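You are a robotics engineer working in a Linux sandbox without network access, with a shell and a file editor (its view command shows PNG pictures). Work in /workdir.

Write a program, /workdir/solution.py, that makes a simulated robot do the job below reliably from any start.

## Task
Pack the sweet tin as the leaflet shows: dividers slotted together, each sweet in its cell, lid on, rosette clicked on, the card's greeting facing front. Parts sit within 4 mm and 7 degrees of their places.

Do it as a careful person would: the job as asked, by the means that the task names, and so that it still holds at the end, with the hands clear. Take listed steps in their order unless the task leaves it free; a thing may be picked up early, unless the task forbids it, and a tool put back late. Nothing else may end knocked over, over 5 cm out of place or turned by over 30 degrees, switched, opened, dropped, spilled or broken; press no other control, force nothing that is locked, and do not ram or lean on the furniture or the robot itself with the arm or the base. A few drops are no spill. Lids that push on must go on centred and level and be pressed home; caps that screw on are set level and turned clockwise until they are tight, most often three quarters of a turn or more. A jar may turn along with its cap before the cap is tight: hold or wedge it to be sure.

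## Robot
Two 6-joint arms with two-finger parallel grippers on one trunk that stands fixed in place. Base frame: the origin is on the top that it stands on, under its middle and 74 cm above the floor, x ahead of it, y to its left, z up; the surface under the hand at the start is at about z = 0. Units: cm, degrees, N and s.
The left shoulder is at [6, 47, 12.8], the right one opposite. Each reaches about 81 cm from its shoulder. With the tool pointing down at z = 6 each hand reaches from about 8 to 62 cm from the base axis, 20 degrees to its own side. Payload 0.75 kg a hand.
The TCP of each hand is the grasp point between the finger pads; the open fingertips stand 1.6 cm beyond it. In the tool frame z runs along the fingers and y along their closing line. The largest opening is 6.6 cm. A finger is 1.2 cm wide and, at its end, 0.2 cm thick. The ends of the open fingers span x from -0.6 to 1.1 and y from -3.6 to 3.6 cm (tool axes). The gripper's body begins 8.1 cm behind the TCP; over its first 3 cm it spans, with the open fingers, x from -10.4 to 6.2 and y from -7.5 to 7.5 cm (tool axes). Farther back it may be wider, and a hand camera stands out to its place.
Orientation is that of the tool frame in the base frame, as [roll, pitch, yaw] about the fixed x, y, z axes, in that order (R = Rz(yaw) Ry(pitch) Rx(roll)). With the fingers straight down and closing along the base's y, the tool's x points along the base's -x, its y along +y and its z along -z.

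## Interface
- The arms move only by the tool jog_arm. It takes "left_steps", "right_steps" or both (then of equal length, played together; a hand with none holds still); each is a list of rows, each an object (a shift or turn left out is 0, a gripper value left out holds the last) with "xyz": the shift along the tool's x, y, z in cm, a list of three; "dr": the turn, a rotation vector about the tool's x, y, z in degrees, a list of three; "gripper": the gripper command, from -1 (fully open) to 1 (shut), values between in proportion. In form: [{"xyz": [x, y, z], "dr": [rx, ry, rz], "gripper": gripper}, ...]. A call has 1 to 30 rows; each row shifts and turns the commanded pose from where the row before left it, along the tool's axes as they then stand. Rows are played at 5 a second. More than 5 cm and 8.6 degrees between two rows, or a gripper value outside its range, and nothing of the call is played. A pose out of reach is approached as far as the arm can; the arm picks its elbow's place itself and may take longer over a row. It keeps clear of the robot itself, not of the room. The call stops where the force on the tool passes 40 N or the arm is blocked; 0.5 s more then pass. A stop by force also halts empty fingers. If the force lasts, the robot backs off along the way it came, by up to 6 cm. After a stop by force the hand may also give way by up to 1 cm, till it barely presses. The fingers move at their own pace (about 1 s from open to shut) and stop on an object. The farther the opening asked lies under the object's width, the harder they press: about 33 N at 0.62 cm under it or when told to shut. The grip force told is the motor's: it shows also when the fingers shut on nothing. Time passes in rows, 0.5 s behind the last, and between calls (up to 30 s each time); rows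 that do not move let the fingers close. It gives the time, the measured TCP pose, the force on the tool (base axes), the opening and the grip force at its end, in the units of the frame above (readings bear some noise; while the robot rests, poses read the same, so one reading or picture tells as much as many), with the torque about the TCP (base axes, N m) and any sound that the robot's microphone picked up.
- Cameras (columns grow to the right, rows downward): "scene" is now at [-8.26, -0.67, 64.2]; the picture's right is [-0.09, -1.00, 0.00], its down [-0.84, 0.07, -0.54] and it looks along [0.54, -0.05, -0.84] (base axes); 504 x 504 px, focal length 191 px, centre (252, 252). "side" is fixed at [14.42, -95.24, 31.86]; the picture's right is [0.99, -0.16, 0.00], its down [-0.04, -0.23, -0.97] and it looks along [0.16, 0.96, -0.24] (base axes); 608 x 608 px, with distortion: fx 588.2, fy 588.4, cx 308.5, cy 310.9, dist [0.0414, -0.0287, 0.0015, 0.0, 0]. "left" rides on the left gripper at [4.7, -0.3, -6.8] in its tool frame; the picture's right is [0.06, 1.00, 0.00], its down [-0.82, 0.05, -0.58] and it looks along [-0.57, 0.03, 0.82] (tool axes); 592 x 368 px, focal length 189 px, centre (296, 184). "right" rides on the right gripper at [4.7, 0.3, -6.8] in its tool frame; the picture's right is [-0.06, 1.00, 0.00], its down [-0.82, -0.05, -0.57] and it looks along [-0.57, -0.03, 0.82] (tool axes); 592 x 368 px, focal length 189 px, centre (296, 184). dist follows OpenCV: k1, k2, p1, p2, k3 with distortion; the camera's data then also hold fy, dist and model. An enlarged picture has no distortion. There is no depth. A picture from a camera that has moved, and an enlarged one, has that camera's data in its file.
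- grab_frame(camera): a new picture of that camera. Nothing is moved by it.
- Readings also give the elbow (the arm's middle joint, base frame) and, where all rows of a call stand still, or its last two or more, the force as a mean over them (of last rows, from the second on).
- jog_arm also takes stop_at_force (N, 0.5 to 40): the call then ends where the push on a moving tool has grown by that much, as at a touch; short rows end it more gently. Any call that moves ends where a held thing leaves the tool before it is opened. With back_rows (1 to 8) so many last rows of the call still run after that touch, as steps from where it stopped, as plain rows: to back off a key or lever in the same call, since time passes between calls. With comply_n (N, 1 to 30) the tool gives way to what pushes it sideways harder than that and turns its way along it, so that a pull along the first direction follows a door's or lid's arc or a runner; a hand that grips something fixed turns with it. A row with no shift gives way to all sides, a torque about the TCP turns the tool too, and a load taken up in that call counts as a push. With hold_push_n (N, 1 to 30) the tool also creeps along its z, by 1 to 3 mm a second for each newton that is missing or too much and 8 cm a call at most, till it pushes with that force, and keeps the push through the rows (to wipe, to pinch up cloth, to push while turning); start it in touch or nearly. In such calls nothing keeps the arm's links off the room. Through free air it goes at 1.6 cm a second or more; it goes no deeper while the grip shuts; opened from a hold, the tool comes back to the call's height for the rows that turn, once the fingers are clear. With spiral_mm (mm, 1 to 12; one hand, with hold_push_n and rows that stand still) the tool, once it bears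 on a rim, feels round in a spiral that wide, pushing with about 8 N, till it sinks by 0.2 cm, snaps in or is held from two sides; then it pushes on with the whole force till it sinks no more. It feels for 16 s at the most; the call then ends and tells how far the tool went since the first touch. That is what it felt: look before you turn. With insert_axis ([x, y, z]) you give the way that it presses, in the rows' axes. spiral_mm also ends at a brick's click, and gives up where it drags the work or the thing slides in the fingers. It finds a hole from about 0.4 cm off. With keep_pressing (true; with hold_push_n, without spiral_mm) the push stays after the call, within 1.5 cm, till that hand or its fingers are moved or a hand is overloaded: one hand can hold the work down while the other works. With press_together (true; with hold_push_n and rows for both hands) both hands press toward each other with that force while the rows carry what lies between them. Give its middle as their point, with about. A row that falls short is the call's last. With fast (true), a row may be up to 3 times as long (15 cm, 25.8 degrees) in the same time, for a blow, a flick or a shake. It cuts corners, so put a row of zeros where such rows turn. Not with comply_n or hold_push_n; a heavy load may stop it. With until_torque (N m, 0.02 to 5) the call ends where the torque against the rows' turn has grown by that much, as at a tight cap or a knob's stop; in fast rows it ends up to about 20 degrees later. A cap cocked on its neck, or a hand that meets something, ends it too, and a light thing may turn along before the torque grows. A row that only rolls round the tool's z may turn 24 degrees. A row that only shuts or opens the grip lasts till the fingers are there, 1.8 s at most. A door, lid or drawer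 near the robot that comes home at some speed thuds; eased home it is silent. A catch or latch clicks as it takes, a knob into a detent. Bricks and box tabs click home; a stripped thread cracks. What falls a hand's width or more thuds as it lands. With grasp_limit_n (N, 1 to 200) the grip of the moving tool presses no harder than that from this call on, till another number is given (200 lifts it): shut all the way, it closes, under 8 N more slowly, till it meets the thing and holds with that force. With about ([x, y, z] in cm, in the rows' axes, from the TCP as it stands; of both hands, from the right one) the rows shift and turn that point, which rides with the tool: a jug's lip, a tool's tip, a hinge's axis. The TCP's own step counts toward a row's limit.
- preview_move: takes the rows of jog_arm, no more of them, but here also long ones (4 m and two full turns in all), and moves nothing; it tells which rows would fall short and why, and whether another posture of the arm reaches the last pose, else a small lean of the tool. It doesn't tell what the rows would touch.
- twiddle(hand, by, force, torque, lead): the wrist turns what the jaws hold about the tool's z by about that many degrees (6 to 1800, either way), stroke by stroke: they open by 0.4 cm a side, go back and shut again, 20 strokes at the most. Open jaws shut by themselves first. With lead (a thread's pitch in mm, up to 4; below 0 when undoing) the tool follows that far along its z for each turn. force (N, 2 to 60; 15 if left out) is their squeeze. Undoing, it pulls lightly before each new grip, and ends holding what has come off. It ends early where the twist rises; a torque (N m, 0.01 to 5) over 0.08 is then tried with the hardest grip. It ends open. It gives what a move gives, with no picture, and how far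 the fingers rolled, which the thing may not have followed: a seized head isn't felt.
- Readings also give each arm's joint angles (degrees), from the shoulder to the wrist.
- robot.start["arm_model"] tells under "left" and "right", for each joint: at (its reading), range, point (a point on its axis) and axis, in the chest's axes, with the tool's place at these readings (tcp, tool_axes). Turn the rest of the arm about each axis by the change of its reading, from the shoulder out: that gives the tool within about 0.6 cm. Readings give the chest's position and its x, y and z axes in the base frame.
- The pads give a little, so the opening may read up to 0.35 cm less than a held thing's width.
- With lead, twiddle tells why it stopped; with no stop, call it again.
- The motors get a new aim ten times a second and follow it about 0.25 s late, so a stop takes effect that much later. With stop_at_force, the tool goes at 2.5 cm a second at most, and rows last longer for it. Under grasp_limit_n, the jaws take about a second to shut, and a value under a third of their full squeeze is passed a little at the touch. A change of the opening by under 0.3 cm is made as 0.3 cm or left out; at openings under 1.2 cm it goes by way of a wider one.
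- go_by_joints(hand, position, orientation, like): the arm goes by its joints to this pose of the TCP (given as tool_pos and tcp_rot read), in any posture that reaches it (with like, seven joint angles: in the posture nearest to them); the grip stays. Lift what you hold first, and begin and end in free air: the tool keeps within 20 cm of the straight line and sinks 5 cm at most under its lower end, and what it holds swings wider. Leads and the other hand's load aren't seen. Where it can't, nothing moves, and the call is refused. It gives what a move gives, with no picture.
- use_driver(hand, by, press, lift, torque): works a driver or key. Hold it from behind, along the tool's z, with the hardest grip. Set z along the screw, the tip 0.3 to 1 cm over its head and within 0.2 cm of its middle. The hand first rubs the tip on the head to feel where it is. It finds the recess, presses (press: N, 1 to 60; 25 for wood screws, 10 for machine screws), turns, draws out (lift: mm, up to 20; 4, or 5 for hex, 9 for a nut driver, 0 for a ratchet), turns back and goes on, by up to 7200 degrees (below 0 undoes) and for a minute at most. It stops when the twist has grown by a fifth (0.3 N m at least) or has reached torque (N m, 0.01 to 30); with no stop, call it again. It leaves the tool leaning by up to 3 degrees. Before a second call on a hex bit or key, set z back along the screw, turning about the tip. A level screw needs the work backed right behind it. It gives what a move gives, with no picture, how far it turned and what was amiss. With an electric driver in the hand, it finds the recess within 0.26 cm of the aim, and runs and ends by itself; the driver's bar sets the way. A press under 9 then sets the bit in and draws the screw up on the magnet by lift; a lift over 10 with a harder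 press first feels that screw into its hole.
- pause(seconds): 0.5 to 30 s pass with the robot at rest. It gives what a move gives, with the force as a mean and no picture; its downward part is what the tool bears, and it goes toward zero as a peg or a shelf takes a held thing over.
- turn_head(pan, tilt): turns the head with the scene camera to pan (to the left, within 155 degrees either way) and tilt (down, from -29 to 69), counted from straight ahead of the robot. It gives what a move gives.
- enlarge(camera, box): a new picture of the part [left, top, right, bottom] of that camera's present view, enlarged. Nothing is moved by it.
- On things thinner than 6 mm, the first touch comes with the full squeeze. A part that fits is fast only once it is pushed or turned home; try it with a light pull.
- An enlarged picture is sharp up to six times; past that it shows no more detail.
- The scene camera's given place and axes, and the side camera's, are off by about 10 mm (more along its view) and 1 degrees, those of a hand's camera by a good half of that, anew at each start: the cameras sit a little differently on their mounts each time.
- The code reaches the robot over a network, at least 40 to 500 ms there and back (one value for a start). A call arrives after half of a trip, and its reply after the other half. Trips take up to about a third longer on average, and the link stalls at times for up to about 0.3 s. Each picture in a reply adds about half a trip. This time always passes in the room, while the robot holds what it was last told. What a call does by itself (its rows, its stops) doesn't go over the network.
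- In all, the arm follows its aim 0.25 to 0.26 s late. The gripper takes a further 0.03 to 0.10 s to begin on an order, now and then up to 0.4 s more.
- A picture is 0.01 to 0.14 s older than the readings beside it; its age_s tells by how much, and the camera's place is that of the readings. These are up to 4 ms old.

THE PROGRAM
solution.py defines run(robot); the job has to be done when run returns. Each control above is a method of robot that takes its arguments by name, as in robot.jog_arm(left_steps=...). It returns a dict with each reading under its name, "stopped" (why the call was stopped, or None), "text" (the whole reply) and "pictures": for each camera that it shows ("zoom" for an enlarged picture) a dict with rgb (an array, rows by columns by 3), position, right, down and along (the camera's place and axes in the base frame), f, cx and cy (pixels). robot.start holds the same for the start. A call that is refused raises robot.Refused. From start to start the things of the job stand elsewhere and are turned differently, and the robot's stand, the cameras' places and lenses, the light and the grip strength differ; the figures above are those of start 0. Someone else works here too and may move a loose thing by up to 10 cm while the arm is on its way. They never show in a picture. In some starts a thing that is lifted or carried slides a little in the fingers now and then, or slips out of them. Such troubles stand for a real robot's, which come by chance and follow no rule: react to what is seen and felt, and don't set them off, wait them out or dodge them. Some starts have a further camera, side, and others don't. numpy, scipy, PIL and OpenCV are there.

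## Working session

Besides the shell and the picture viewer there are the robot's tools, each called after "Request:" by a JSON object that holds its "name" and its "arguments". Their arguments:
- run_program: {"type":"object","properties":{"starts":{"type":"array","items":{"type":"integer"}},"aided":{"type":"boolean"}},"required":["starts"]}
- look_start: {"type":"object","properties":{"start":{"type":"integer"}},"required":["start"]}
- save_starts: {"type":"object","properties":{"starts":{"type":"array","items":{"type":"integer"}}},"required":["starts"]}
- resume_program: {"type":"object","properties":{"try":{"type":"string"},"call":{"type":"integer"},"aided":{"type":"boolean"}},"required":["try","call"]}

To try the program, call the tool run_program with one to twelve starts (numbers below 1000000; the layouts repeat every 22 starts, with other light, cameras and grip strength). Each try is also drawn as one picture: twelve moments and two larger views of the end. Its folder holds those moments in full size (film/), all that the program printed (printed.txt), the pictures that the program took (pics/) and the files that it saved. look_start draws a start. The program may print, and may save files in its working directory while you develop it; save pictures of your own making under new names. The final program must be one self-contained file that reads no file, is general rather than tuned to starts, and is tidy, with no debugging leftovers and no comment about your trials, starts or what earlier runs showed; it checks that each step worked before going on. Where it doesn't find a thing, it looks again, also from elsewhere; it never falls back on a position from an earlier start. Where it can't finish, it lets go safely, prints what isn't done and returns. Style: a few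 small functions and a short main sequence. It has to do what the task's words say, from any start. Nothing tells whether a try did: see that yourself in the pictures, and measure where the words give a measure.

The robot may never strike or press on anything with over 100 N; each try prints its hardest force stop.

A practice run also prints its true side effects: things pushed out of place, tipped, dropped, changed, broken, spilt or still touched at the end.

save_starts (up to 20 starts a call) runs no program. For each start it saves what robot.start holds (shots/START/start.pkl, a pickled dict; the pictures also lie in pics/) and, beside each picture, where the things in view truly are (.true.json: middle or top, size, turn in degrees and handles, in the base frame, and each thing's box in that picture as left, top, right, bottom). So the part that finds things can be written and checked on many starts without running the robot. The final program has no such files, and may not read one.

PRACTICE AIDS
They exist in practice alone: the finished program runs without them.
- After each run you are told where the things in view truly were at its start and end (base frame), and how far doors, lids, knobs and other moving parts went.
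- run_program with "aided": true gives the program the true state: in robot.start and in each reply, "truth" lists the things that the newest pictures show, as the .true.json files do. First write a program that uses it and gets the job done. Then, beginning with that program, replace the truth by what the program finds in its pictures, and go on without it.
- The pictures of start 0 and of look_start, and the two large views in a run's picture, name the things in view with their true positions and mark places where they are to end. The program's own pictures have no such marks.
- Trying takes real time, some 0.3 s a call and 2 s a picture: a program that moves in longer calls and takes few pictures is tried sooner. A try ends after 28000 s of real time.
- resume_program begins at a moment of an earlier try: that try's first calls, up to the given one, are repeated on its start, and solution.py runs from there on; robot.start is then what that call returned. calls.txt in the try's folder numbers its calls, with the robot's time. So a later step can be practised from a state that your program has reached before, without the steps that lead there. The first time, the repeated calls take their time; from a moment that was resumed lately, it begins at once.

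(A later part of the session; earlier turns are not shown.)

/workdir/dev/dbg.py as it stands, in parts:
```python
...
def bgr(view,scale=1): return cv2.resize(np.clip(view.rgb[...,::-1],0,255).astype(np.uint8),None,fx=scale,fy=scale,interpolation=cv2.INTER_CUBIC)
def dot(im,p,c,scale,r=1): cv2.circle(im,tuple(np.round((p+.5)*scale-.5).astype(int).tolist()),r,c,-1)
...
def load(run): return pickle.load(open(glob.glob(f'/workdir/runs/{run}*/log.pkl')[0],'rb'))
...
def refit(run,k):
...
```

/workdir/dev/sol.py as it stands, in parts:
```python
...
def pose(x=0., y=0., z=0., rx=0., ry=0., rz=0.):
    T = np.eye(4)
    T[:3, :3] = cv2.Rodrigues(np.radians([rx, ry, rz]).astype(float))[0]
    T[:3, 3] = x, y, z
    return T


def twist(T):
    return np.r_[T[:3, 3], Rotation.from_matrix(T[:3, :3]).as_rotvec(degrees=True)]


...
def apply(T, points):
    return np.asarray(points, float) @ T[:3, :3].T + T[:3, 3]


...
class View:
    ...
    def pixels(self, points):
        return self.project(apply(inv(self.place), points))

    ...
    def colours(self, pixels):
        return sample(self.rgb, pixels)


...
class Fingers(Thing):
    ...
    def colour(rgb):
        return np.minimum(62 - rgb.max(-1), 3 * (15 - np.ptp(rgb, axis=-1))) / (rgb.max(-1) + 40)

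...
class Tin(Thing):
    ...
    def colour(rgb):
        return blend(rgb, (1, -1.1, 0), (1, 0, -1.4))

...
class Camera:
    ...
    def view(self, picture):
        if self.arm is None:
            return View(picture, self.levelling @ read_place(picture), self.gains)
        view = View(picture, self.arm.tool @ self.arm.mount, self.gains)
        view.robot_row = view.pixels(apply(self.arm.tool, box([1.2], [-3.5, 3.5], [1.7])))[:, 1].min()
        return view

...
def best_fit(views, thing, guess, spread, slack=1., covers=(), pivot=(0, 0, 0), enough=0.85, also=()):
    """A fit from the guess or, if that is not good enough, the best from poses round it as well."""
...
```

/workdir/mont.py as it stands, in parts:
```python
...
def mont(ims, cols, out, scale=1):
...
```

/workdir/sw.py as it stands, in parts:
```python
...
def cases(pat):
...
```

```bash
cd /workdir; cat > ds3.py <<'E'
import pickle,numpy as np,collections
np.set_printoptions(precision=2,suppress=True,linewidth=200)
R=pickle.load(open('ds2.pkl','rb'))
G=collections.defaultdict(list)
for r in R:
    if r[5]==0: G[(r[1],r[2],int(round(r[3][5]/90))*90)].append(r)
for k,S in sorted(G.items()):
    print(k,len(S),sum(r[6] for r in S))
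    for ok in (True,False):
        T=[r for r in S if r[6]==ok and len(r[7])==2]
        if T: print('   ',ok,'last stage',np.mean([r[9] for r in T],0),'\n       d1',np.mean([r[7][0][0] for r in T],0),np.std([r[7][0][0] for r in T],0),'\n       d2',np.mean([r[7][1][0] for r in T],0),np.std([r[7][1][0] for r in T],0),np.mean([r[7][1][1] for r in T],0))
for r in G[('short','right',0)]:
    print(r[0],r[6],r[3][1].round(1),r[9][:3],*[d[0][[0,1,2,3,5]] for d in r[7]],r[7][-1][1])
E
python ds3.py
```

```text
('long', 'left', -90) 51 51
    True last stage [-0.   -0.01 -0.01  0.07  0.    0.01] 
       d1 [ 0.01  0.01  1.51  0.01 -0.02 -0.02] [0.06 0.04 0.08 0.09 0.11 0.1 ] 
       d2 [ 0.03  0.02  0.12  0.03 -0.08 -0.  ] [0.06 0.04 0.16 0.09 0.14 0.09] [ 0.14 -0.05  0.3 ]
('long', 'left', 0) 2 2
    True last stage [ 0.04  0.04  0.    0.06 -0.01  0.15] 
       d1 [-0.06 -0.04  1.46  0.07  0.01 -0.13] [0.02 0.   0.03 0.01 0.09 0.04] 
       d2 [-0.01 -0.01  0.08 -0.17  0.06 -0.04] [0.01 0.01 0.04 0.06 0.11 0.02] [ 0.1  0.4 -1.4]
('short', 'right', 0) 77 59
    True last stage [ 0.   -0.02  0.01  0.04  0.01  0.01] 
       d1 [-0.01 -0.02  1.49 -0.07  0.02 -0.  ] [0.06 0.07 0.11 0.16 0.11 0.13] 
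       d2 [ 0.01  0.04  0.13  0.1  -0.04  0.03] [0.04 0.06 0.13 0.17 0.08 0.14] [0.41 1.05 0.7 ]
    False last stage [ 0.01 -0.01  0.02  0.05 -0.02 -0.04] 
       d1 [-0.02  0.01  1.51  0.06 -0.01  0.01] [0.06 0.09 0.16 0.15 0.12 0.12] 
       d2 [ 0.03  0.23  1.03  0.75 -0.19 -0.17] [0.05 0.07 0.13 0.23 0.12 0.13] [-0.78 -2.36  8.97]
('short', 'right', 90) 3 3
    True last stage [ 0.03 -0.02 -0.02  0.07 -0.06 -0.29] 
       d1 [-0.01 -0.01  1.48  0.02  0.   -0.03] [0.04 0.04 0.01 0.07 0.11 0.07] 
       d2 [ 0.    0.01  0.07  0.02 -0.12  0.05] [0.03 0.02 0.04 0.07 0.07 0.15] [-0.4  -1.47 -0.67]
044_start100 True 5.6 [ 0.05 -0.04 -0.01] [ 0.06 -0.06  1.58 -0.05 -0.12] [-0.08  0.04  0.07  0.05 -0.13] [-0.2 -0.7 -0.7]
044_start100 True -5.3 [-0.    0.08  0.04] [-0.04  0.05  1.56 -0.1   0.11] [0.05 0.07 0.05 0.   0.2 ] [ 1.1  1.1 -1. ]
044_start100 True 0.2 [0.06 0.01 0.04] [-0.04 -0.06  1.68  0.05  0.1 ] [ 0.01  0.07  0.12  0.15 -0.01] [ 0.3 -0.1 -1.1]
044_start104 True 5.5 [-0.05 -0.12 -0.15] [-0.01 -0.11  1.3  -0.12  0.07] [0.06 0.05 0.16 0.19 0.19] [-0.4 -8.6 -1.5]
044_start104 True -5.5 [ 0.01 -0.   -0.03] [-0.04  0.04  1.52  0.18 -0.05] [0.01 0.05 0.11 0.07 0.12] [-0.2  0.4 -0.6]
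044_start104 True 0.0 [-0.01 -0.05 -0.04] [0.09 0.11 1.4  0.02 0.14] [ 0.07 -0.02 -0.02  0.09 -0.1 ] [-1.3 -3.3 -1. ]
044_start105 True 5.0 [-0.02 -0.03  0.06] [0.07 0.05 1.51 0.04 0.08] [ 0.04  0.04 -0.02  0.02 -0.23] [0.4 6.8 2.8]
044_start105 True -6.0 [-0.01 -0.04  0.06] [-0.04 -0.12  1.39 -0.31 -0.05] [-0.08  0.03  0.   -0.11  0.25] [-1.6 -1.   0.5]
044_start105 True -0.6 [ 0.01 -0.09 -0.08] [-0.07 -0.19  1.53 -0.37  0.18] [ 0.04  0.06 -0.04  0.12  0.17] [ 1.3 -1.4 -2. ]
044_start106 False 5.8 [ 0.02  0.01 -0.09] [ 0.   -0.1   1.66  0.04 -0.08] [ 0.04  0.22  1.11  0.84 -0.06] [0.6 2.6 8.3]
044_start106 True -5.2 [-0.06 -0.01  0.05] [-0.11  0.04  1.47 -0.01  0.23] [ 0.01  0.01  0.05 -0.05 -0.07] [1.7 5.9 1.6]
044_start106 True 0.3 [-0.03 -0.04 -0.05] [-0.02 -0.08  1.59 -0.08 -0.24] [0.03 0.04 0.06 0.04 0.06] [0.5 4.4 0. ]
047_start107 True 2.9 [-0.04  0.02  0.  ] [-0.01 -0.01  1.39 -0.14 -0.2 ] [ 0.03  0.15  0.33  0.36 -0.16] [1.6 5.6 5.6]
047_start107 True -8.0 [ 0.02  0.03 -0.02] [ 0.06 -0.03  1.49 -0.21 -0.07] [-0.1   0.02 -0.01 -0.31  0.26] [-0.3  1.9 -0.2]
047_start107 False -2.6 [ 0.09 -0.04  0.01] [ 0.05  0.01  1.36 -0.11 -0.11] [ 0.04  0.21  0.89  0.6  -0.09] [-0.4  1.8 10.9]
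047_start108 True 3.8 [ 0.04 -0.04  0.08] [ 0.03  0.05  1.59 -0.04  0.19] [0.02 0.11 0.21 0.05 0.17] [-0.1 -1.8  2.1]
047_start108 True -7.3 [ 0.    0.01 -0.08] [ 0.   -0.01  1.42 -0.1  -0.07] [ 0.08  0.06  0.08  0.06 -0.09] [2.8 6.5 0.6]
047_start108 True -1.8 [-0.08 -0.08  0.03] [-0.04 -0.07  1.47 -0.25  0.19] [ 0.02 -0.01  0.06 -0.18  0.07] [-0.8 -0.6 -1.2]
047_start109 True 5.7 [0.1  0.05 0.01] [-0.06 -0.08  1.41 -0.09 -0.25] [-0.07  0.02  0.06  0.11 -0.04] [0.9 5.9 0.9]
047_start109 False -5.4 [-0.01 -0.   -0.  ] [ 0.01  0.01  1.43 -0.01  0.1 ] [ 0.08  0.21  0.92  0.59 -0.3 ] [-1.4 -2.9 11.1]
047_start109 True 0.2 [-0.01 -0.04 -0.01] [ 0.03 -0.12  1.35 -0.4   0.03] [0.03 0.   0.25 0.   0.03] [-1.7 -8.3 -1.8]
047_start110 True 3.7 [-0.04  0.09  0.16] [ 0.01 -0.09  1.41 -0.4   0.17] [-0.01  0.    0.04 -0.   -0.03] [-0.9 -2.5 -1. ]
047_start110 True -7.4 [0.07 0.13 0.12] [ 0.03  0.02  1.59  0.1  -0.08] [ 0.04  0.12  0.12  0.2  -0.19] [ 0.4  2.1 -0.1]
047_start110 True -2.0 [-0.03  0.01  0.06] [-0.07 -0.02  1.45  0.01  0.08] [-0.   -0.03  0.05  0.11 -0.23] [-0.9 -5.4 -2.6]
047_start111 True 4.2 [-0.05  0.03 -0.07] [ 0.06 -0.07  1.17 -0.26  0.05] [-0.01 -0.02  0.36  0.25  0.11] [-0.3 -1.6 -0.1]
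047_start111 True -6.6 [0.07 0.01 0.03] [ 0.03  0.02  1.61  0.04 -0.02] [0.02 0.06 0.21 0.25 0.16] [1.4 2.  4.5]
047_start111 False -1.1 [0.04 0.06 0.05] [-0.05  0.06  1.51  0.13 -0.03] [-0.02  0.27  0.91  0.74 -0.19] [ 0.2 -2.  10.1]
047_start112 True 3.4 [-0.03 -0.07  0.12] [ 0.04 -0.07  1.52 -0.09 -0.09] [-0.    0.07  0.35  0.31  0.31] [-0.5  1.9  0.1]
047_start112 True -7.7 [-0.06 -0.03  0.02] [-0.06 -0.01  1.54 -0.22 -0.03] [-0.01 -0.05  0.02 -0.13  0.29] [-0.2  0.5 -1.5]
047_start112 False -2.2 [ 0.05  0.15 -0.  ] [ 0.04  0.05  1.38 -0.03  0.05] [ 0.01  0.35  1.11  0.88 -0.31] [-1.5 -2.3  8.5]
047_start114 False 5.4 [ 0.04 -0.    0.17] [ 0.    0.12  1.48 -0.01  0.06] [ 0.05  0.26  1.02  0.79 -0.17] [-0.6 -3.9  7.3]
047_start114 False -5.8 [ 0.06 -0.02 -0.02] [ 0.05 -0.08  1.6   0.09  0.28] [ 0.09  0.11  0.87  0.28 -0.05] [ 0.1 -0.8  4.6]
047_start114 True -0.2 [ 0.    0.1  -0.02] [ 0.06  0.15  1.62  0.17 -0.05] [-0.01  0.08  0.06  0.16  0.07] [1.7 3.5 0.8]
048_start115 True 4.2 [ 0.04 -0.05  0.07] [-0.08 -0.08  1.5  -0.21 -0.15] [-0.08  0.11  0.17  0.01 -0.02] [2.2 4.1 3.9]
048_start115 True -6.8 [-0.02  0.03  0.01] [-0.1  -0.    1.48 -0.06  0.06] [ 0.05 -0.03  0.09 -0.15  0.1 ] [ 0.7  2.1 -0.5]
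048_start115 True -1.4 [0.01 0.01 0.03] [ 0.   -0.01  1.4  -0.31  0.11] [ 0.01  0.08  0.09  0.12 -0.15] [0.5 1.3 0.8]
048_start116 False 6.1 [-0.12 -0.09  0.09] [-0.02 -0.18  1.61  0.07 -0.08] [ 0.06  0.23  1.16  0.75 -0.17] [-1.5 -6.5  8.4]
048_start116 True -4.8 [ 0.01  0.   -0.05] [ 0.05 -0.07  1.37 -0.1  -0.07] [ 0.01 -0.05 -0.01 -0.01 -0.03] [2.9 6.9 2.7]
048_start116 True 0.7 [ 0.02 -0.07  0.04] [ 0.03 -0.05  1.56 -0.12  0.09] [0.07 0.1  0.09 0.08 0.14] [-1.8 -6.1 -1.5]
048_start117 True 1.9 [0.03 0.01 0.01] [ 0.05  0.07  1.43 -0.02 -0.01] [ 0.02  0.05  0.1  -0.02 -0.06] [-1.  -3.8 -1.5]
048_start117 True -9.1 [-0.05 -0.04  0.06] [-0.03 -0.02  1.62  0.13 -0.  ] [0.03 0.06 0.02 0.02 0.13] [-0.2  3.4 -1. ]
048_start117 True -3.6 [0.08 0.01 0.06] [-0.02  0.04  1.48 -0.04 -0.06] [-0.02  0.03 -0.05  0.07  0.17] [0.1 2.  0.6]
048_start118 True 5.3 [ 0.04 -0.05  0.02] [0.07 0.02 1.61 0.27 0.02] [-0.03  0.    0.04 -0.12 -0.1 ] [-0.3 -0.9 -1.2]
048_start118 True -5.9 [-0.05 -0.03  0.02] [-0.04  0.09  1.61  0.06 -0.05] [-0.05  0.12  0.39  0.07 -0.08] [1.2 2.1 9.9]
048_start118 False -0.3 [-0.01  0.04  0.05] [-0.02 -0.05  1.5   0.05  0.03] [-0.    0.05  1.03  0.26 -0.44] [-0.2 -1.9 11.4]
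048_start119 True 1.8 [ 0.02 -0.08 -0.08] [-0.12  0.02  1.33 -0.22  0.04] [-0.02  0.12  0.45  0.59  0.01] [0.4 1.5 3. ]
048_start119 True -9.2 [-0.03 -0.07 -0.  ] [ 0.02  0.06  1.47  0.05 -0.07] [0.01 0.15 0.28 0.18 0.2 ] [0.6 1.8 4.1]
048_start119 True -3.7 [ 0.02  0.06 -0.02] [-0.1  -0.06  1.51  0.2   0.06] [ 0.01  0.06  0.18  0.32 -0.17] [2.1 4.1 4.5]
048_start120 True 3.2 [-0.05 -0.14  0.06] [-0.04  0.05  1.36  0.09  0.2 ] [0.07 0.04 0.2  0.39 0.02] [2.6 5.2 2.4]
048_start120 True -7.8 [-0.03 -0.11 -0.05] [-0.08 -0.02  1.47 -0.12 -0.18] [-0.02  0.05  0.16  0.06  0.13] [-0.1  1.6  1.4]
048_start120 True -2.2 [ 0.05 -0.06  0.05] [-0.1   0.    1.49  0.03  0.04] [0.01 0.13 0.22 0.23 0.25] [1.  4.2 4.6]
048_start121 False 2.1 [ 0.03 -0.01 -0.03] [-0.12 -0.04  1.34  0.07  0.17] [ 0.03  0.26  1.05  0.88 -0.2 ] [-0.8 -2.8  8.2]
048_start121 True -8.9 [ 0.01 -0.08 -0.05] [ 0.05 -0.    1.53  0.08 -0.1 ] [ 0.03  0.02  0.24  0.09 -0.02] [1.7 3.  3.2]
048_start121 True -3.4 [-0.02 -0.08  0.05] [-0.08  0.03  1.26 -0.2   0.17] [-0.01  0.05  0.24  0.21  0.04] [0.6 4.3 0.5]
049_start118 False 5.6 [ 0.02 -0.06  0.04] [-0.07  0.05  1.7   0.11  0.07] [ 0.08  0.2   1.04  0.91 -0.16] [-2.4 -7.5  5.7]
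049_start118 False -5.5 [-0.01  0.03  0.06] [-0.06  0.1   1.44 -0.06  0.06] [-0.09  0.27  0.85  0.86 -0.27] [-0.9  0.   6. ]
049_start118 True 0.0 [ 0.05  0.04 -0.  ] [-0.04 -0.1   1.5  -0.21  0.19] [ 0.   -0.09  0.03 -0.01  0.18] [0.7 2.9 1.1]
049_start122 True 5.2 [-0.03 -0.05  0.04] [-0.09 -0.11  1.33 -0.17 -0.15] [-0.05  0.1   0.15  0.14  0.04] [-0.6 -3.3 -0.7]
049_start122 True -5.8 [-0.02 -0.    0.07] [0.03 0.07 1.38 0.01 0.03] [-0.08 -0.03  0.04  0.01  0.13] [-1.3 -2.6  0. ]
049_start122 True -0.3 [ 0.09 -0.01 -0.03] [-0.08 -0.15  1.4  -0.4   0.24] [ 0.01 -0.01  0.08  0.21  0.03] [-0.1 -0.7 -0.7]
049_start123 True 9.6 [ 0.01 -0.06  0.03] [ 0.   -0.12  1.65 -0.   -0.07] [-0.03  0.11  0.08  0.19 -0.16] [0.4 3.8 0.4]
049_start123 True -1.4 [ 0.11 -0.1   0.01] [-0.01  0.04  1.48  0.05  0.06] [ 0.05  0.03  0.06 -0.05 -0.17] [ 0.6 -1.9 -2. ]
049_start123 True 4.1 [-0.07  0.04 -0.07] [ 0.02  0.09  1.65  0.14 -0.02] [ 0.03 -0.    0.06  0.04  0.05] [ 0.8  3.4 -0.1]
049_start125 True 3.8 [ 0.02  0.05 -0.03] [ 0.02 -0.1   1.3  -0.27 -0.12] [-0.01  0.18  0.59  0.56 -0.24] [ 0.6 -0.1  1.7]
049_start125 True -7.2 [ 0.03 -0.04 -0.02] [-0.08 -0.    1.5   0.02  0.11] [ 0.01 -0.04  0.24 -0.05  0.1 ] [1.7 1.2 0. ]
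049_start125 True -1.7 [ 0.02  0.   -0.  ] [-0.09 -0.06  1.52 -0.12  0.03] [-0.01 -0.01  0.04 -0.09  0.04] [ 0.5 -3.7 -0.9]
049_start126 True 5.3 [-0.03 -0.01  0.03] [ 0.02  0.05  1.72  0.06 -0.08] [-0.06  0.02  0.27  0.34 -0.05] [0.5 3.6 1.2]
049_start126 True -5.7 [-0.09 -0.01 -0.05] [ 0.09 -0.17  1.53 -0.16 -0.23] [ 0.07 -0.02  0.05 -0.08  0.03] [-0.1  1.2 -1. ]
049_start126 True -0.2 [ 0.02 -0.03 -0.01] [ 0.06  0.04  1.61 -0.01 -0.  ] [0.09 0.07 0.18 0.19 0.26] [ 0.2 -1.2 -0.9]
049_start127 False 2.2 [-0.07 -0.06  0.06] [ 0.03  0.01  1.56  0.21 -0.05] [ 0.07  0.21  1.04  0.9  -0.19] [-0.3 -2.4  6. ]
049_start127 True -8.9 [ 0.   -0.03 -0.04] [ 0.   -0.1   1.44 -0.06 -0.19] [0.02 0.1  0.13 0.25 0.12] [1.5 4.9 3.3]
049_start127 False -3.4 [-0.03 -0.03  0.02] [-0.1   0.04  1.4  -0.04  0.06] [ 0.04  0.24  0.91  0.85 -0.08] [-0.2 -1.5  2.2]
049_start128 False 5.9 [-0.04 -0.12  0.06] [ 0.04 -0.11  1.26 -0.21 -0.13] [ 0.07  0.13  1.06  0.55 -0.23] [-1.3 -5.6  9.1]
049_start128 False -5.0 [-0.07 -0.08 -0.13] [-0.11  0.03  1.47  0.12 -0.28] [-0.08  0.26  1.25  1.02 -0.24] [-2.  -4.6 15.7]
049_start128 False -5.5 [0.11 0.02 0.05] [ 0.05  0.21  1.95  0.52 -0.01] [-0.    0.35  1.32  1.12  0.19] [-0.6  0.1 19. ]
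049_start128 True -6.8 [-0.03  0.03 -0.02] [ 0.04 -0.    1.57  0.04 -0.32] [ 0.02  0.05  0.16  0.04 -0.11] [1.  4.5 0.7]
049_start128 False -1.3 [ 0.    0.08 -0.01] [-0.03  0.23  2.35  0.58 -0.07] [-2.1 -1.3  6.2]
```

```bash
cd /workdir; cat sw.py; cat sub.py; cat build.py; cat shim.py; cat src/fb_strays.py
```

```text
import sys,re; sys.path.insert(0,'/workdir/dev')
from dbg import *
def cases(pat):
    for d in sorted(glob.glob('runs/'+pat)):
        if not os.path.exists(d+'/fits'): continue
        last=None
        for l in open(d+'/printed.txt'):
            m=re.match(r'  #(\d+) (long|short) divider',l)
            if m: last=int(m[1]),l
            if l.startswith('stage 0') and last: yield d[5:],last[0],last[1]; last=None
            if l.startswith(('stage','down','took')): last=None
if __name__=='__main__':
    C=list(cases('04[789]*')); print(len(C))
    W=sorted(C,key=lambda c:float(re.search(r' w(\S+)',c[2])[1]))
    print([re.search(r'q\S+ w\S+',c[2])[0] for c in W[::20]])
    ims=[]
    for run,k,l in W[:8]+W[100::20]:
        V,th,g,sp,sl,cv,pv=refit(run,k)
        v=V[2] if len(V)>2 else V[0]
        far=apply(g,[th.extent[0]/2,0,2.3]); 
        im=bgr(v); p=v.pixels(far); cv2.circle(im,tuple(np.round(p+[25,0]).astype(int).tolist()),4,(0,0,255),-1)
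        ims.append(im[:,200:400])
    mont(ims,8,'v/a.png')
def sub(f,a,b):
    s=open(f).read(); assert s.count(a)==1,(f,a,s.count(a)); open(f,'w').write(s.replace(a,b))
G,A,V,D,C,B,J=['/workdir/src/%s.py'%n for n in 'a_geometry b_arm c_vision d_things e_cameras f_bench g_job'.split()]
import glob,sys
src=''.join(open(f).read() for f in sorted(glob.glob('/workdir/src/*.py')))
open('/workdir/dev/sol.py','w').write(src)
import sys; sys.path.insert(0,'/workdir/dev')
from base import Rec
import exp
def run(robot):
    robot=Rec(robot)
    try: exp.main(robot)
    finally: robot.save()


# ---------------------------------------------------------------- sweets that have tumbled

def tipped(T):
    return np.degrees(np.arccos(np.clip(T[2, 2], -1, 1)))


def slanted_grasps(arm, middle, rolls=(0,)):
    """Tool poses within the arm's reach, from all round and at any slant, that have that point between the pads."""
    poses = [pose(*middle) @ pinch(0, 0, yaw, tilt, roll)
             for yaw in range(0, 360, 15) for tilt in (-35, -20, 0, 15, 28) for roll in rolls]
    return [T for T in poses if arm.effort(T) + arm.effort(raised(T, 6)) < 100]


def look_round(bench, arm, spot):
    """Close pictures of a spot from three sides."""
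    bench.park(but=arm)
    arm.grip(FULL_OPENING)
    bearing, views = np.degrees(np.arctan2(*(spot - arm.shoulder)[1::-1])), []
    for turn in (-100, 0, 100):
        stations = [pose(*spot[:2], rz=bearing + turn) @ hand(-back, 0, 11, 0, tilt) for back, tilt in ((5, 0), (3, -15))]
        for T in filter(arm.reaches, stations):
            arm.travel(T, 11)
            arm.camera.look()
            views.append(arm.camera.zoom(spot + box([-4, 4], [-4, 4], [0])))
            break
    return views


def find_stray(bench, sweet, things):
    """The nearer arm and the lie of such a sweet that is not among the known things; None if none shows."""

    def lie_at(views, near):
        return lie(views, sweet, near, TIN.floor * bench.holds(pose(*near)), things)

    last = max(bench.arms, key=lambda arm: arm.last_held[0]).last_held[1]
    patches = search(bench.views, sweet, *TABLE, [(T, (4, 4)) for other, T in things if other is sweet], most=12, least=0.05)
    spots = [apply(T, [0, 0, 2.3]) for T in patches if T[0, 3] < max(45, last[0] + 6)][:7]
    spots += list(apply(bench.tin, box([-8.25, -2.75, 2.75, 8.25], [-5.5, 0, 5.5], [2.5]))) * (bench.views is not bench.tiles)
    lies = [lie_at(bench.nearest(spot), spot) for spot in spots]
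    print('patches', *['%s %d %.1f;' % (L[:3, 3].round(1), tipped(L), score) for L, score in lies if score > 1.5])  #D
    for _ in range(3):
        L, score = max(lies, key=lambda entry: entry[1] - 0.05 * norm(entry[0][:2, 3] - last[:2]), default=(None, 0))
        if L is None:
            break
        lies = [entry for entry in lies if norm((entry[0] - L)[:2, 3]) > 2 and entry[1] > 1.5]
        arm = min(bench.arms, key=lambda arm: norm(L[:3, 3] - arm.shoulder))
        views = look_round(bench, arm, L[:3, 3]) if score > 1.5 else []
        if views:
            L, score = lie_at(views, L[:3, 3])
            print('stray', sweet.name, len(views), L[:3, 3], tipped(L).round(), L[:3, 2], score.round(1))  #D
            if score > 1.8:
                return arm, L
    return None, None


def tumbled_grasp(bench, arm, sweet, L, spot, things):
    """For a sweet that lies at L: the tool's pose and opening to take it, and the pose to set it on the spot with."""
    downs, skin, options = slanted_grasps(arm, spot), apply(L, sweet.skin()[0]), []
    near = [(thing, T) for thing, T in things if thing.oblong or norm((T - L)[:2, 3]) < 9]
    in_cell = bench.holds(L) and L[2, 3] < 3.5
    for T in slanted_grasps(arm, L[:3, 3], (0, -12, 12) if in_cell else (0,)):
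        across = apply(inv(T), skin)[:, 1]
        T, opening = T @ pose(y=(across.min() + across.max()) / 2), np.ptp(across) + (0.45 if in_cell else 1)
        fingers, upright = Fingers(opening).sweep(np.ptp(across) - 0.2), T[:3, :3].T @ L[:3, 2]
        down = min(downs, key=lambda D: np.degrees(np.arccos(np.clip(D[2, :3] @ upright, -1, 1))) / 40 + 0.01 * norm(D[:3, 1] - T[:3, 1]))
        cost = tipped(down @ inv(T) @ L) / 40 + abs(upright[1]) + arm.effort(T) + arm.effort(down) + bench.wariness(T)
        options += [(cost + 0.6 * up + 2 * crowding(raised(T, up), fingers, near), raised(T, up), opening, down)
                    for up in (0, 0.4, 0.8, 1.2)]
    for cost, T, opening, down in sorted(options, key=lambda option: option[0])[:16]:
        arm.grip(opening)
        if arm.reaches(raised(T, 6), T, raised(T, 6), raised(down, 6), down):
            print('stand up', round(cost, 2), twist(pose(ry=180) @ T)[3:], apply(T, PADS) - L[:3, 3], round(opening, 1), tipped(down @ inv(T) @ L).round(), spot)  #D
            return T, opening, down
    raise Trouble('no hand can get at the tumbled %s' % sweet.name)


def stand_up(bench, arm, sweet, L, things):
    """Takes a sweet that lies at L and sets it on a free spot, as nearly upright as the wrist can turn it."""
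    taken = np.vstack([bench.clutter(), apply(bench.tin, box(np.arange(-11.3, 12), np.arange(-8.5, 9), [0]))])
    spots = box(np.arange(12, 37, 1.5), np.arange(-18, 19, 1.5), [sweet.middle])
    stretch, room = norm(spots - arm.shoulder, axis=1), norm(spots[:, None, :2] - taken[:, :2], axis=-1).min(1)
    spot = spots[np.argmax(np.minimum(room, 7) - 0.1 * stretch - 10 * (stretch > 53))]
    T, opening, down = tumbled_grasp(bench, arm, sweet, L, spot, things)
    bench.tried.append(T)
    arm.move(raised(T, 10.5 - T[2, 3]))
    arm.move(raised(T, 3.5), 2., 0.12)
    arm.move(T, 0.7, 0.15)
    try:
        if not 2.7 < arm.grip(0, sweet.squeeze) < opening - 0.3:
            raise Trouble('the fingers did not close on the tumbled %s' % sweet.name)
        arm.load = centred(sweet, inv(arm.tool) @ L)
        print('took stray', arm.opening, twist(inv(T) @ arm.tool))  #D
        down = raised(down, 0.15 - apply(down @ arm.load, sweet.skin()[0])[:, 2].min())
        arm.rise(10 - arm.tool[2, 3], 1.)
        arm.move(raised(down, 10 - down[2, 3]), 2.)
        arm.move(down, 1., 0.2)
        arm.load = None
        arm.grip(arm.opening + 0.6)
    finally:
        let_go(arm, sweet)


def recover(bench, sweet):
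    """Looks for such a sweet that has gone astray, and stands it up if need be; False if none shows."""
    things = [(TIN, bench.tin), *bench.contents(), *((other, T) for other in SWEETS.values() for T in bench.find(other))]
    arm, L = find_stray(bench, sweet, things)
    if L is None:
        return False
    if tipped(L) < 18 and L[2, 3] < 3.2:
        bench.loose[sweet].append(pose(*L[:2, 3], TIN.floor if bench.holds(L) else TRAY))
    else:
        stand_up(bench, arm, sweet, L, things)
        bench.survey()
    return True
```

```bash
cd /workdir; cat > sw2.py <<'E'
from sw import *
C=list(cases('04[4789]*'))+list(cases('05[01]*'))
out=[]
for run,k,l in C:
    a=refit(run,k); f=best_fit(*a,0.6)
    out.append((run,k,a[1].name[0],f.quality,f.seen,f.shares,twist(inv(a[2])@f.pose)))
pickle.dump(out,open('sw2.pkl','wb'))
for o in sorted(out,key=lambda o:o[5][0])[:45]: print(o[0],o[1],o[2],round(o[3],2),o[4],o[5],o[6])
print(np.percentile([o[5][0] for o in out],[5,10,20,30,50,70,90]))
E
time python sw2.py
```

```text
049_start128 127 s 0.72 543 [0.   0.75] [ 0.23 -0.01  0.01 -0.38 -0.3  -0.23]
049_start128 129 s 0.68 541 [0.   0.71] [ 0.13 -0.    0.01 -0.11 -0.16  0.  ]
049_start128 132 s 0.72 546 [0.   0.74] [ 0.01 -0.02  0.   -0.35 -0.27 -0.02]
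049_start128 134 s 0.66 536 [0.   0.67] [0.01 0.03 0.01 0.28 0.01 0.12]
049_start128 136 s 0.64 540 [0.   0.65] [ 0.07  0.01  0.01  0.2  -0.01 -0.01]
049_start128 192 s 0.87 563 [0.   0.89] [ 0.78 -0.01  0.02 -0.28 -0.47 -0.11]
049_start128 194 s 0.81 556 [0.   0.89] [-0.06  0.    0.02  0.05 -0.21 -0.01]
049_start128 105 s 0.61 555 [0.05 0.66] [ 0.91  0.02  0.05 -0.48 -0.84  0.3 ]
047_start112 102 s 0.72 458 [0.35 0.75] [-0.07 -0.02 -0.03  0.19  0.55  0.13]
047_start112 50 l 0.68 455 [0.38 0.71] [-0.05  0.03 -0.12  0.05  0.97  0.16]
047_start109 68 s 0.83 423 [0.38 0.88] [-0.07 -0.02 -0.09  0.17  1.22  0.01]
049_start125 36 l 0.93 399 [0.4  0.95] [ 0.    0.03  0.   -0.01 -0.07  0.09]
047_start112 107 s 0.77 448 [0.4 0.8] [-0.01  0.   -0.05 -0.03  0.66  0.01]
047_start112 52 l 0.67 461 [0.4  0.69] [-0.03 -0.   -0.11  0.08  0.87 -0.02]
044_start100 38 l 0.71 462 [0.4  0.74] [-0.1  -0.   -0.1  -0.05  0.78 -0.  ]
049_start125 46 l 0.95 389 [0.41 0.97] [ 0.02  0.04  0.02  0.05 -0.19  0.09]
047_start112 104 s 0.76 450 [0.42 0.77] [-0.02  0.   -0.04  0.03  0.6  -0.  ]
049_start118 114 s 0.92 478 [0.42 0.97] [ 0.02 -0.    0.04  0.   -0.8  -0.01]
049_start126 68 s 0.87 419 [0.43 0.91] [-0.01  0.    0.01  0.02  0.21 -0.  ]
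047_start109 70 s 0.86 422 [0.44 0.89] [-0.05  0.   -0.08 -0.01  0.99 -0.01]
049_start128 154 s 0.85 531 [0.44 0.88] [ 0.01 -0.    0.03  0.07 -0.47 -0.01]
049_start126 38 l 0.76 468 [0.45 0.78] [-0.01  0.   -0.    0.01  0.16  0.  ]
047_start109 48 l 0.76 467 [0.45 0.77] [-0.07  0.01 -0.05  0.02  0.47 -0.03]
047_start109 50 l 0.8 472 [0.45 0.81] [-0.01  0.   -0.03  0.05  0.24  0.  ]
044_start106 38 l 0.86 417 [0.47 0.9 ] [-0.04 -0.    0.   -0.03 -0.08 -0.01]
048_start118 80 s 0.88 472 [0.48 0.92] [ 0.   -0.    0.    0.   -0.03  0.01]
047_start112 109 s 0.81 447 [0.48 0.83] [-0.02 -0.   -0.04 -0.05  0.56 -0.01]
049_start126 66 s 0.87 422 [0.49 0.9 ] [-0.08 -0.01  0.    0.02  0.26 -0.07]
049_start127 106 s 0.92 442 [0.49 0.94] [ 0.05 -0.01  0.15 -0.12 -1.89 -0.06]
049_start127 108 s 0.94 442 [0.49 0.97] [ 0.05  0.    0.12  0.05 -1.63  0.03]
048_start121 46 l 0.94 464 [0.49 0.97] [ 0.02  0.04  0.04  0.01 -0.23  0.19]
049_start128 107 s 0.79 559 [0.49 0.81] [-0.17  0.01  0.01 -0.   -0.62  0.13]
048_start118 78 s 0.89 472 [0.49 0.93] [ 0.   -0.02  0.    0.    0.12  0.3 ]
049_start128 140 s 0.77 523 [0.5  0.77] [ 0.01  0.01  0.02  0.06 -0.39  0.06]
049_start128 142 s 0.78 522 [0.5  0.79] [ 0.   -0.    0.02  0.01 -0.35 -0.05]
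047_start111 98 s 0.94 493 [0.51 0.97] [ 0.03  0.    0.07  0.02 -0.83  0.04]
049_start118 109 s 0.93 484 [0.51 0.96] [ 0.02 -0.    0.04  0.   -0.79 -0.  ]
049_start118 112 s 0.93 478 [0.51 0.96] [ 0.06 -0.    0.04 -0.   -0.88 -0.01]
049_start118 100 s 0.9 486 [0.52 0.93] [ 0.01 -0.02 -0.01  0.01 -0.06  0.32]
044_start100 36 l 0.71 455 [0.52 0.71] [-0.11 -0.01 -0.1  -0.45  0.99 -0.35]
047_start110 48 l 0.94 437 [0.53 0.97] [-0.   -0.   -0.   -0.02 -0.02  0.  ]
047_start111 79 s 0.89 478 [0.53 0.91] [-0.01 -0.02 -0.03 -0.23  0.17 -0.15]
047_start112 80 s 0.91 475 [0.53 0.92] [ 0.01 -0.02 -0.01 -0.1   0.08  0.1 ]
047_start111 96 s 0.92 489 [0.54 0.95] [ 0.02 -0.01  0.08 -0.09 -1.14 -0.11]
044_start104 82 s 0.9 476 [0.55 0.92] [-0.02 -0.   -0.05 -0.03  0.69 -0.01]
[0.43 0.51 0.66 0.79 0.84 0.87 0.88]
real	1m2.841s
user	1m2.016s
sys	0m0.468s
```

```bash
cd /workdir; cat > sw3.py <<'E'
from sw import *
ims=[]
for run,k in [('049_start128',127),('049_start128',192),('049_start128',105),('047_start112',102),('047_start112',50),('049_start125',36)]:
    V,th,g,sp,sl,cv,pv=refit(run,k)
    im=bgr(V[0],2)
    for t in np.arange(-20,41,5):
        p=V[0].pixels(apply(g@pose(*pv,ry=t)@pose(*-pv),[th.extent[0]/2,0,2.3])); dot(im,p+[12,0],(0,0,255) if t else (0,255,0),2,2)
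    ims.append(im[:,392:792])
mont(ims,6,'v/a.png')
E
python sw3.py; ls runs/051_start124 runs/051_start124/pics | head -40; cat runs/051_start124/printed.txt | head -30
```

```text
runs/051_start124:
calls.txt
film
film.png
log.pkl
pics
printed.txt
solution.py

runs/051_start124/pics:
140_zoom.json
140_zoom.png
143_zoom.json
143_zoom.png
145_zoom.json
145_zoom.png
146_left.json
146_left.png
147_zoom.json
147_zoom.png
148_zoom.json
148_zoom.png
[47.83, 36.6, 3.44]
[47.85, 36.6, 5.57] None 0.09 33.2
[47.75, 36.6, 9.62] None 0.06 33.4
```

View /workdir/v/a.png

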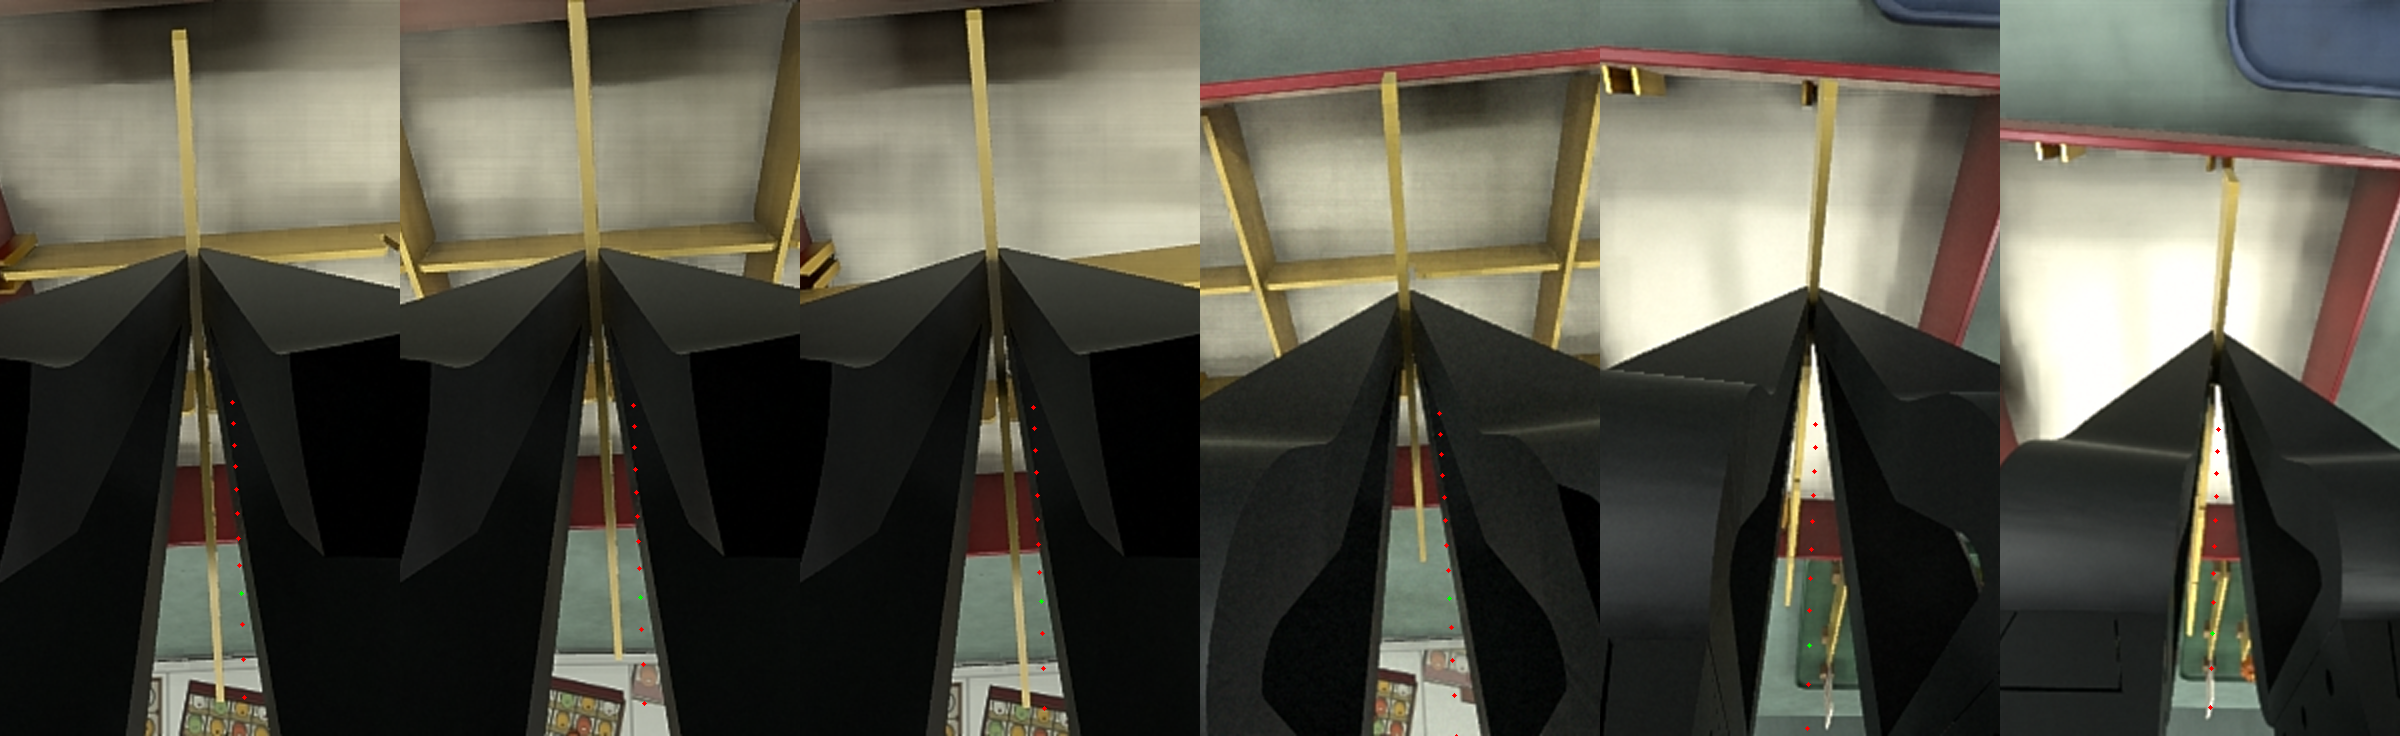

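```bash
cd /workdir; cat > sw4.py <<'E'
from sw import *
O=pickle.load(open('sw2.pkl','rb'))
def scan(view,th,g,pv):
    turns=np.arange(-20,40,.5)
    ends=np.array([apply(g@pose(*pv,ry=t)@pose(*-pv),box([th.extent[0]/2],[-.2,-.1,0,.1,.2],[th.height-.1])) for t in turns])
    gold=th.colour(view.colours(view.pixels(ends))).max(1)>0
    return turns[np.argmin(np.cumsum(gold-.5))],gold
res=[]
for run,k,n,q,seen,sh,d in O:
    V,th,g,sp,sl,cv,pv=refit(run,k)
    t,gold=scan(V[0],th,g,pv); res.append((run,k,n,sh[0],t,d[4],gold))
pickle.dump(res,open('sw4.pkl','wb'))
e=np.array([r[4]-r[5] for r in res]); s=np.array([r[3] for r in res])
print(len(e),np.percentile(e[s>.65],[0,2,10,50,90,98,100]))
for r in res:
    if abs(r[4]-r[5])>2 or r[3]<.5: print(r[0],r[1],r[2],r[3].round(2),r[4],r[5].round(1),''.join('.#'[int(x)] for x in r[6][::2]))
E
python sw4.py
```

```text
367 [-4.5  -1.02 -0.64 -0.43  0.05 39.49 40.1 ]
044_start100 36 l 0.52 3.0 1.0 ...................#....####################################
044_start100 38 l 0.4 -4.0 0.8 .................###.#############################..########
044_start104 80 s 0.55 3.0 0.8 ........................####################################
044_start106 38 l 0.47 -0.5 -0.1 ....................######################.#.#.#######......
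044_start106 66 s 0.87 39.5 0.3 ............................................................
044_start106 68 s 0.87 39.5 0.0 ............................................................
044_start106 71 s 0.86 39.5 -0.6 ............................................................
044_start106 73 s 0.87 39.5 -0.0 ............................................................
044_start106 76 s 0.86 39.5 -0.6 ............................................................
044_start106 78 s 0.87 39.5 -0.1 ............................................................
044_start106 86 s 0.87 39.5 0.3 ............................................................
044_start106 88 s 0.86 39.5 -0.0 ............................................................
044_start106 96 s 0.87 39.5 0.4 ............................................................
044_start106 98 s 0.87 39.5 0.0 ............................................................
047_start109 48 l 0.45 2.5 0.5 .......................#####################################
047_start109 50 l 0.45 2.0 0.2 .......................#####################################
047_start109 68 s 0.38 4.0 1.2 .........................###################################
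047_start109 70 s 0.44 2.5 1.0 .......................#####################################
047_start110 36 l 0.66 -4.0 -0.2 .................###############################...........#
047_start110 38 l 0.61 -5.5 -0.1 ...............##################################..........#
047_start111 96 s 0.54 -3.5 -1.1 .................###########################################
047_start112 50 l 0.38 5.5 1.0 ..........................#########################.........
047_start112 52 l 0.4 4.0 0.9 .........................############################.....##
047_start112 102 s 0.35 6.5 0.6 ...........................#################################
047_start112 104 s 0.42 6.0 0.6 ...........................#################################
047_start112 107 s 0.4 4.5 0.7 .........................###################################
047_start112 109 s 0.48 4.0 0.6 .........................###################################
047_start114 46 l 0.59 3.5 0.6 ........................####################################
047_start114 48 l 0.59 3.0 0.9 ........................####################################
048_start116 70 s 0.92 39.5 -0.0 #................##.####################....................
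048_start118 78 s 0.49 2.0 0.1 ...#.#.................#####################################
048_start118 80 s 0.48 2.0 -0.0 #......................#####################################
048_start119 36 l 0.88 -2.5 -0.0 ..................################################..........
048_start119 38 l 0.82 -4.5 0.0 ................################################............
048_start120 36 l 0.74 39.5 0.0 .................#..###################.....................
048_start120 38 l 0.7 -2.0 0.0 ................#..####################.#...................
048_start121 46 l 0.49 -0.5 -0.2 ....................##########################..............
049_start118 100 s 0.52 2.0 -0.1 ....#.#................#####################################
049_start118 107 s 0.55 -5.0 -0.9 #.#.............############################################
049_start118 109 s 0.51 -4.5 -0.8 ##.#............############################################
049_start118 112 s 0.51 -7.0 -0.9 ##............##############################################
049_start118 114 s 0.42 -6.5 -0.8 ..............##############################################
049_start125 36 l 0.4 -0.5 -0.1 ....................##############################..........
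049_start125 46 l 0.41 -0.5 -0.2 ....................###########################.............
049_start126 36 l 0.55 2.5 0.2 .......................#####################################
049_start126 38 l 0.45 2.0 0.2 .......................#####################################
049_start126 66 s 0.49 3.0 0.3 ........................####################################
049_start126 68 s 0.43 3.0 0.2 ........................####################################
049_start127 38 l 0.62 -6.5 0.0 ..............##############################........###.#...
049_start127 106 s 0.49 -5.0 -1.9 ................############################################
049_start127 108 s 0.49 -3.0 -1.6 ..................##########################################
049_start128 105 s 0.05 -18.5 -0.8 ..##########################################################
049_start128 107 s 0.49 -15.5 -0.6 .....#######################################################
049_start128 109 s 0.59 -15.5 -0.7 .....##.####################################################
049_start128 112 s 0.56 -11.5 -0.7 ......#..###################################################
049_start128 114 s 0.55 -11.0 -0.5 ..........##################################################
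049_start128 127 s 0.0 -20.0 -0.3 .###.#######################################################
049_start128 129 s 0.0 -19.0 -0.2 ..###.######################################################
049_start128 132 s 0.0 -18.5 -0.3 ..##########################################################
049_start128 134 s 0.0 -18.0 0.0 ...#########################################################
049_start128 136 s 0.0 -18.0 -0.0 ...#########################################################
049_start128 138 s 0.6 -18.0 -0.5 ...#########################################################
049_start128 140 s 0.5 -16.0 -0.4 .....#######################################################
049_start128 142 s 0.5 -15.5 -0.4 .....#######################################################
049_start128 147 s 0.59 -15.0 -0.5 ......######################################################
049_start128 149 s 0.56 -11.5 -0.4 ......##.###################################################
049_start128 152 s 0.55 -10.5 -0.4 ..........##################################################
049_start128 154 s 0.44 -10.0 -0.5 .......#...#################################################
049_start128 157 s 0.56 -10.0 -0.8 ...........#################################################
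049_start128 159 s 0.56 -9.0 -0.7 ............################################################
049_start128 192 s 0.0 -9.5 -0.5 ...........#################################################
049_start128 194 s 0.0 -7.5 -0.2 .............###############################################
```

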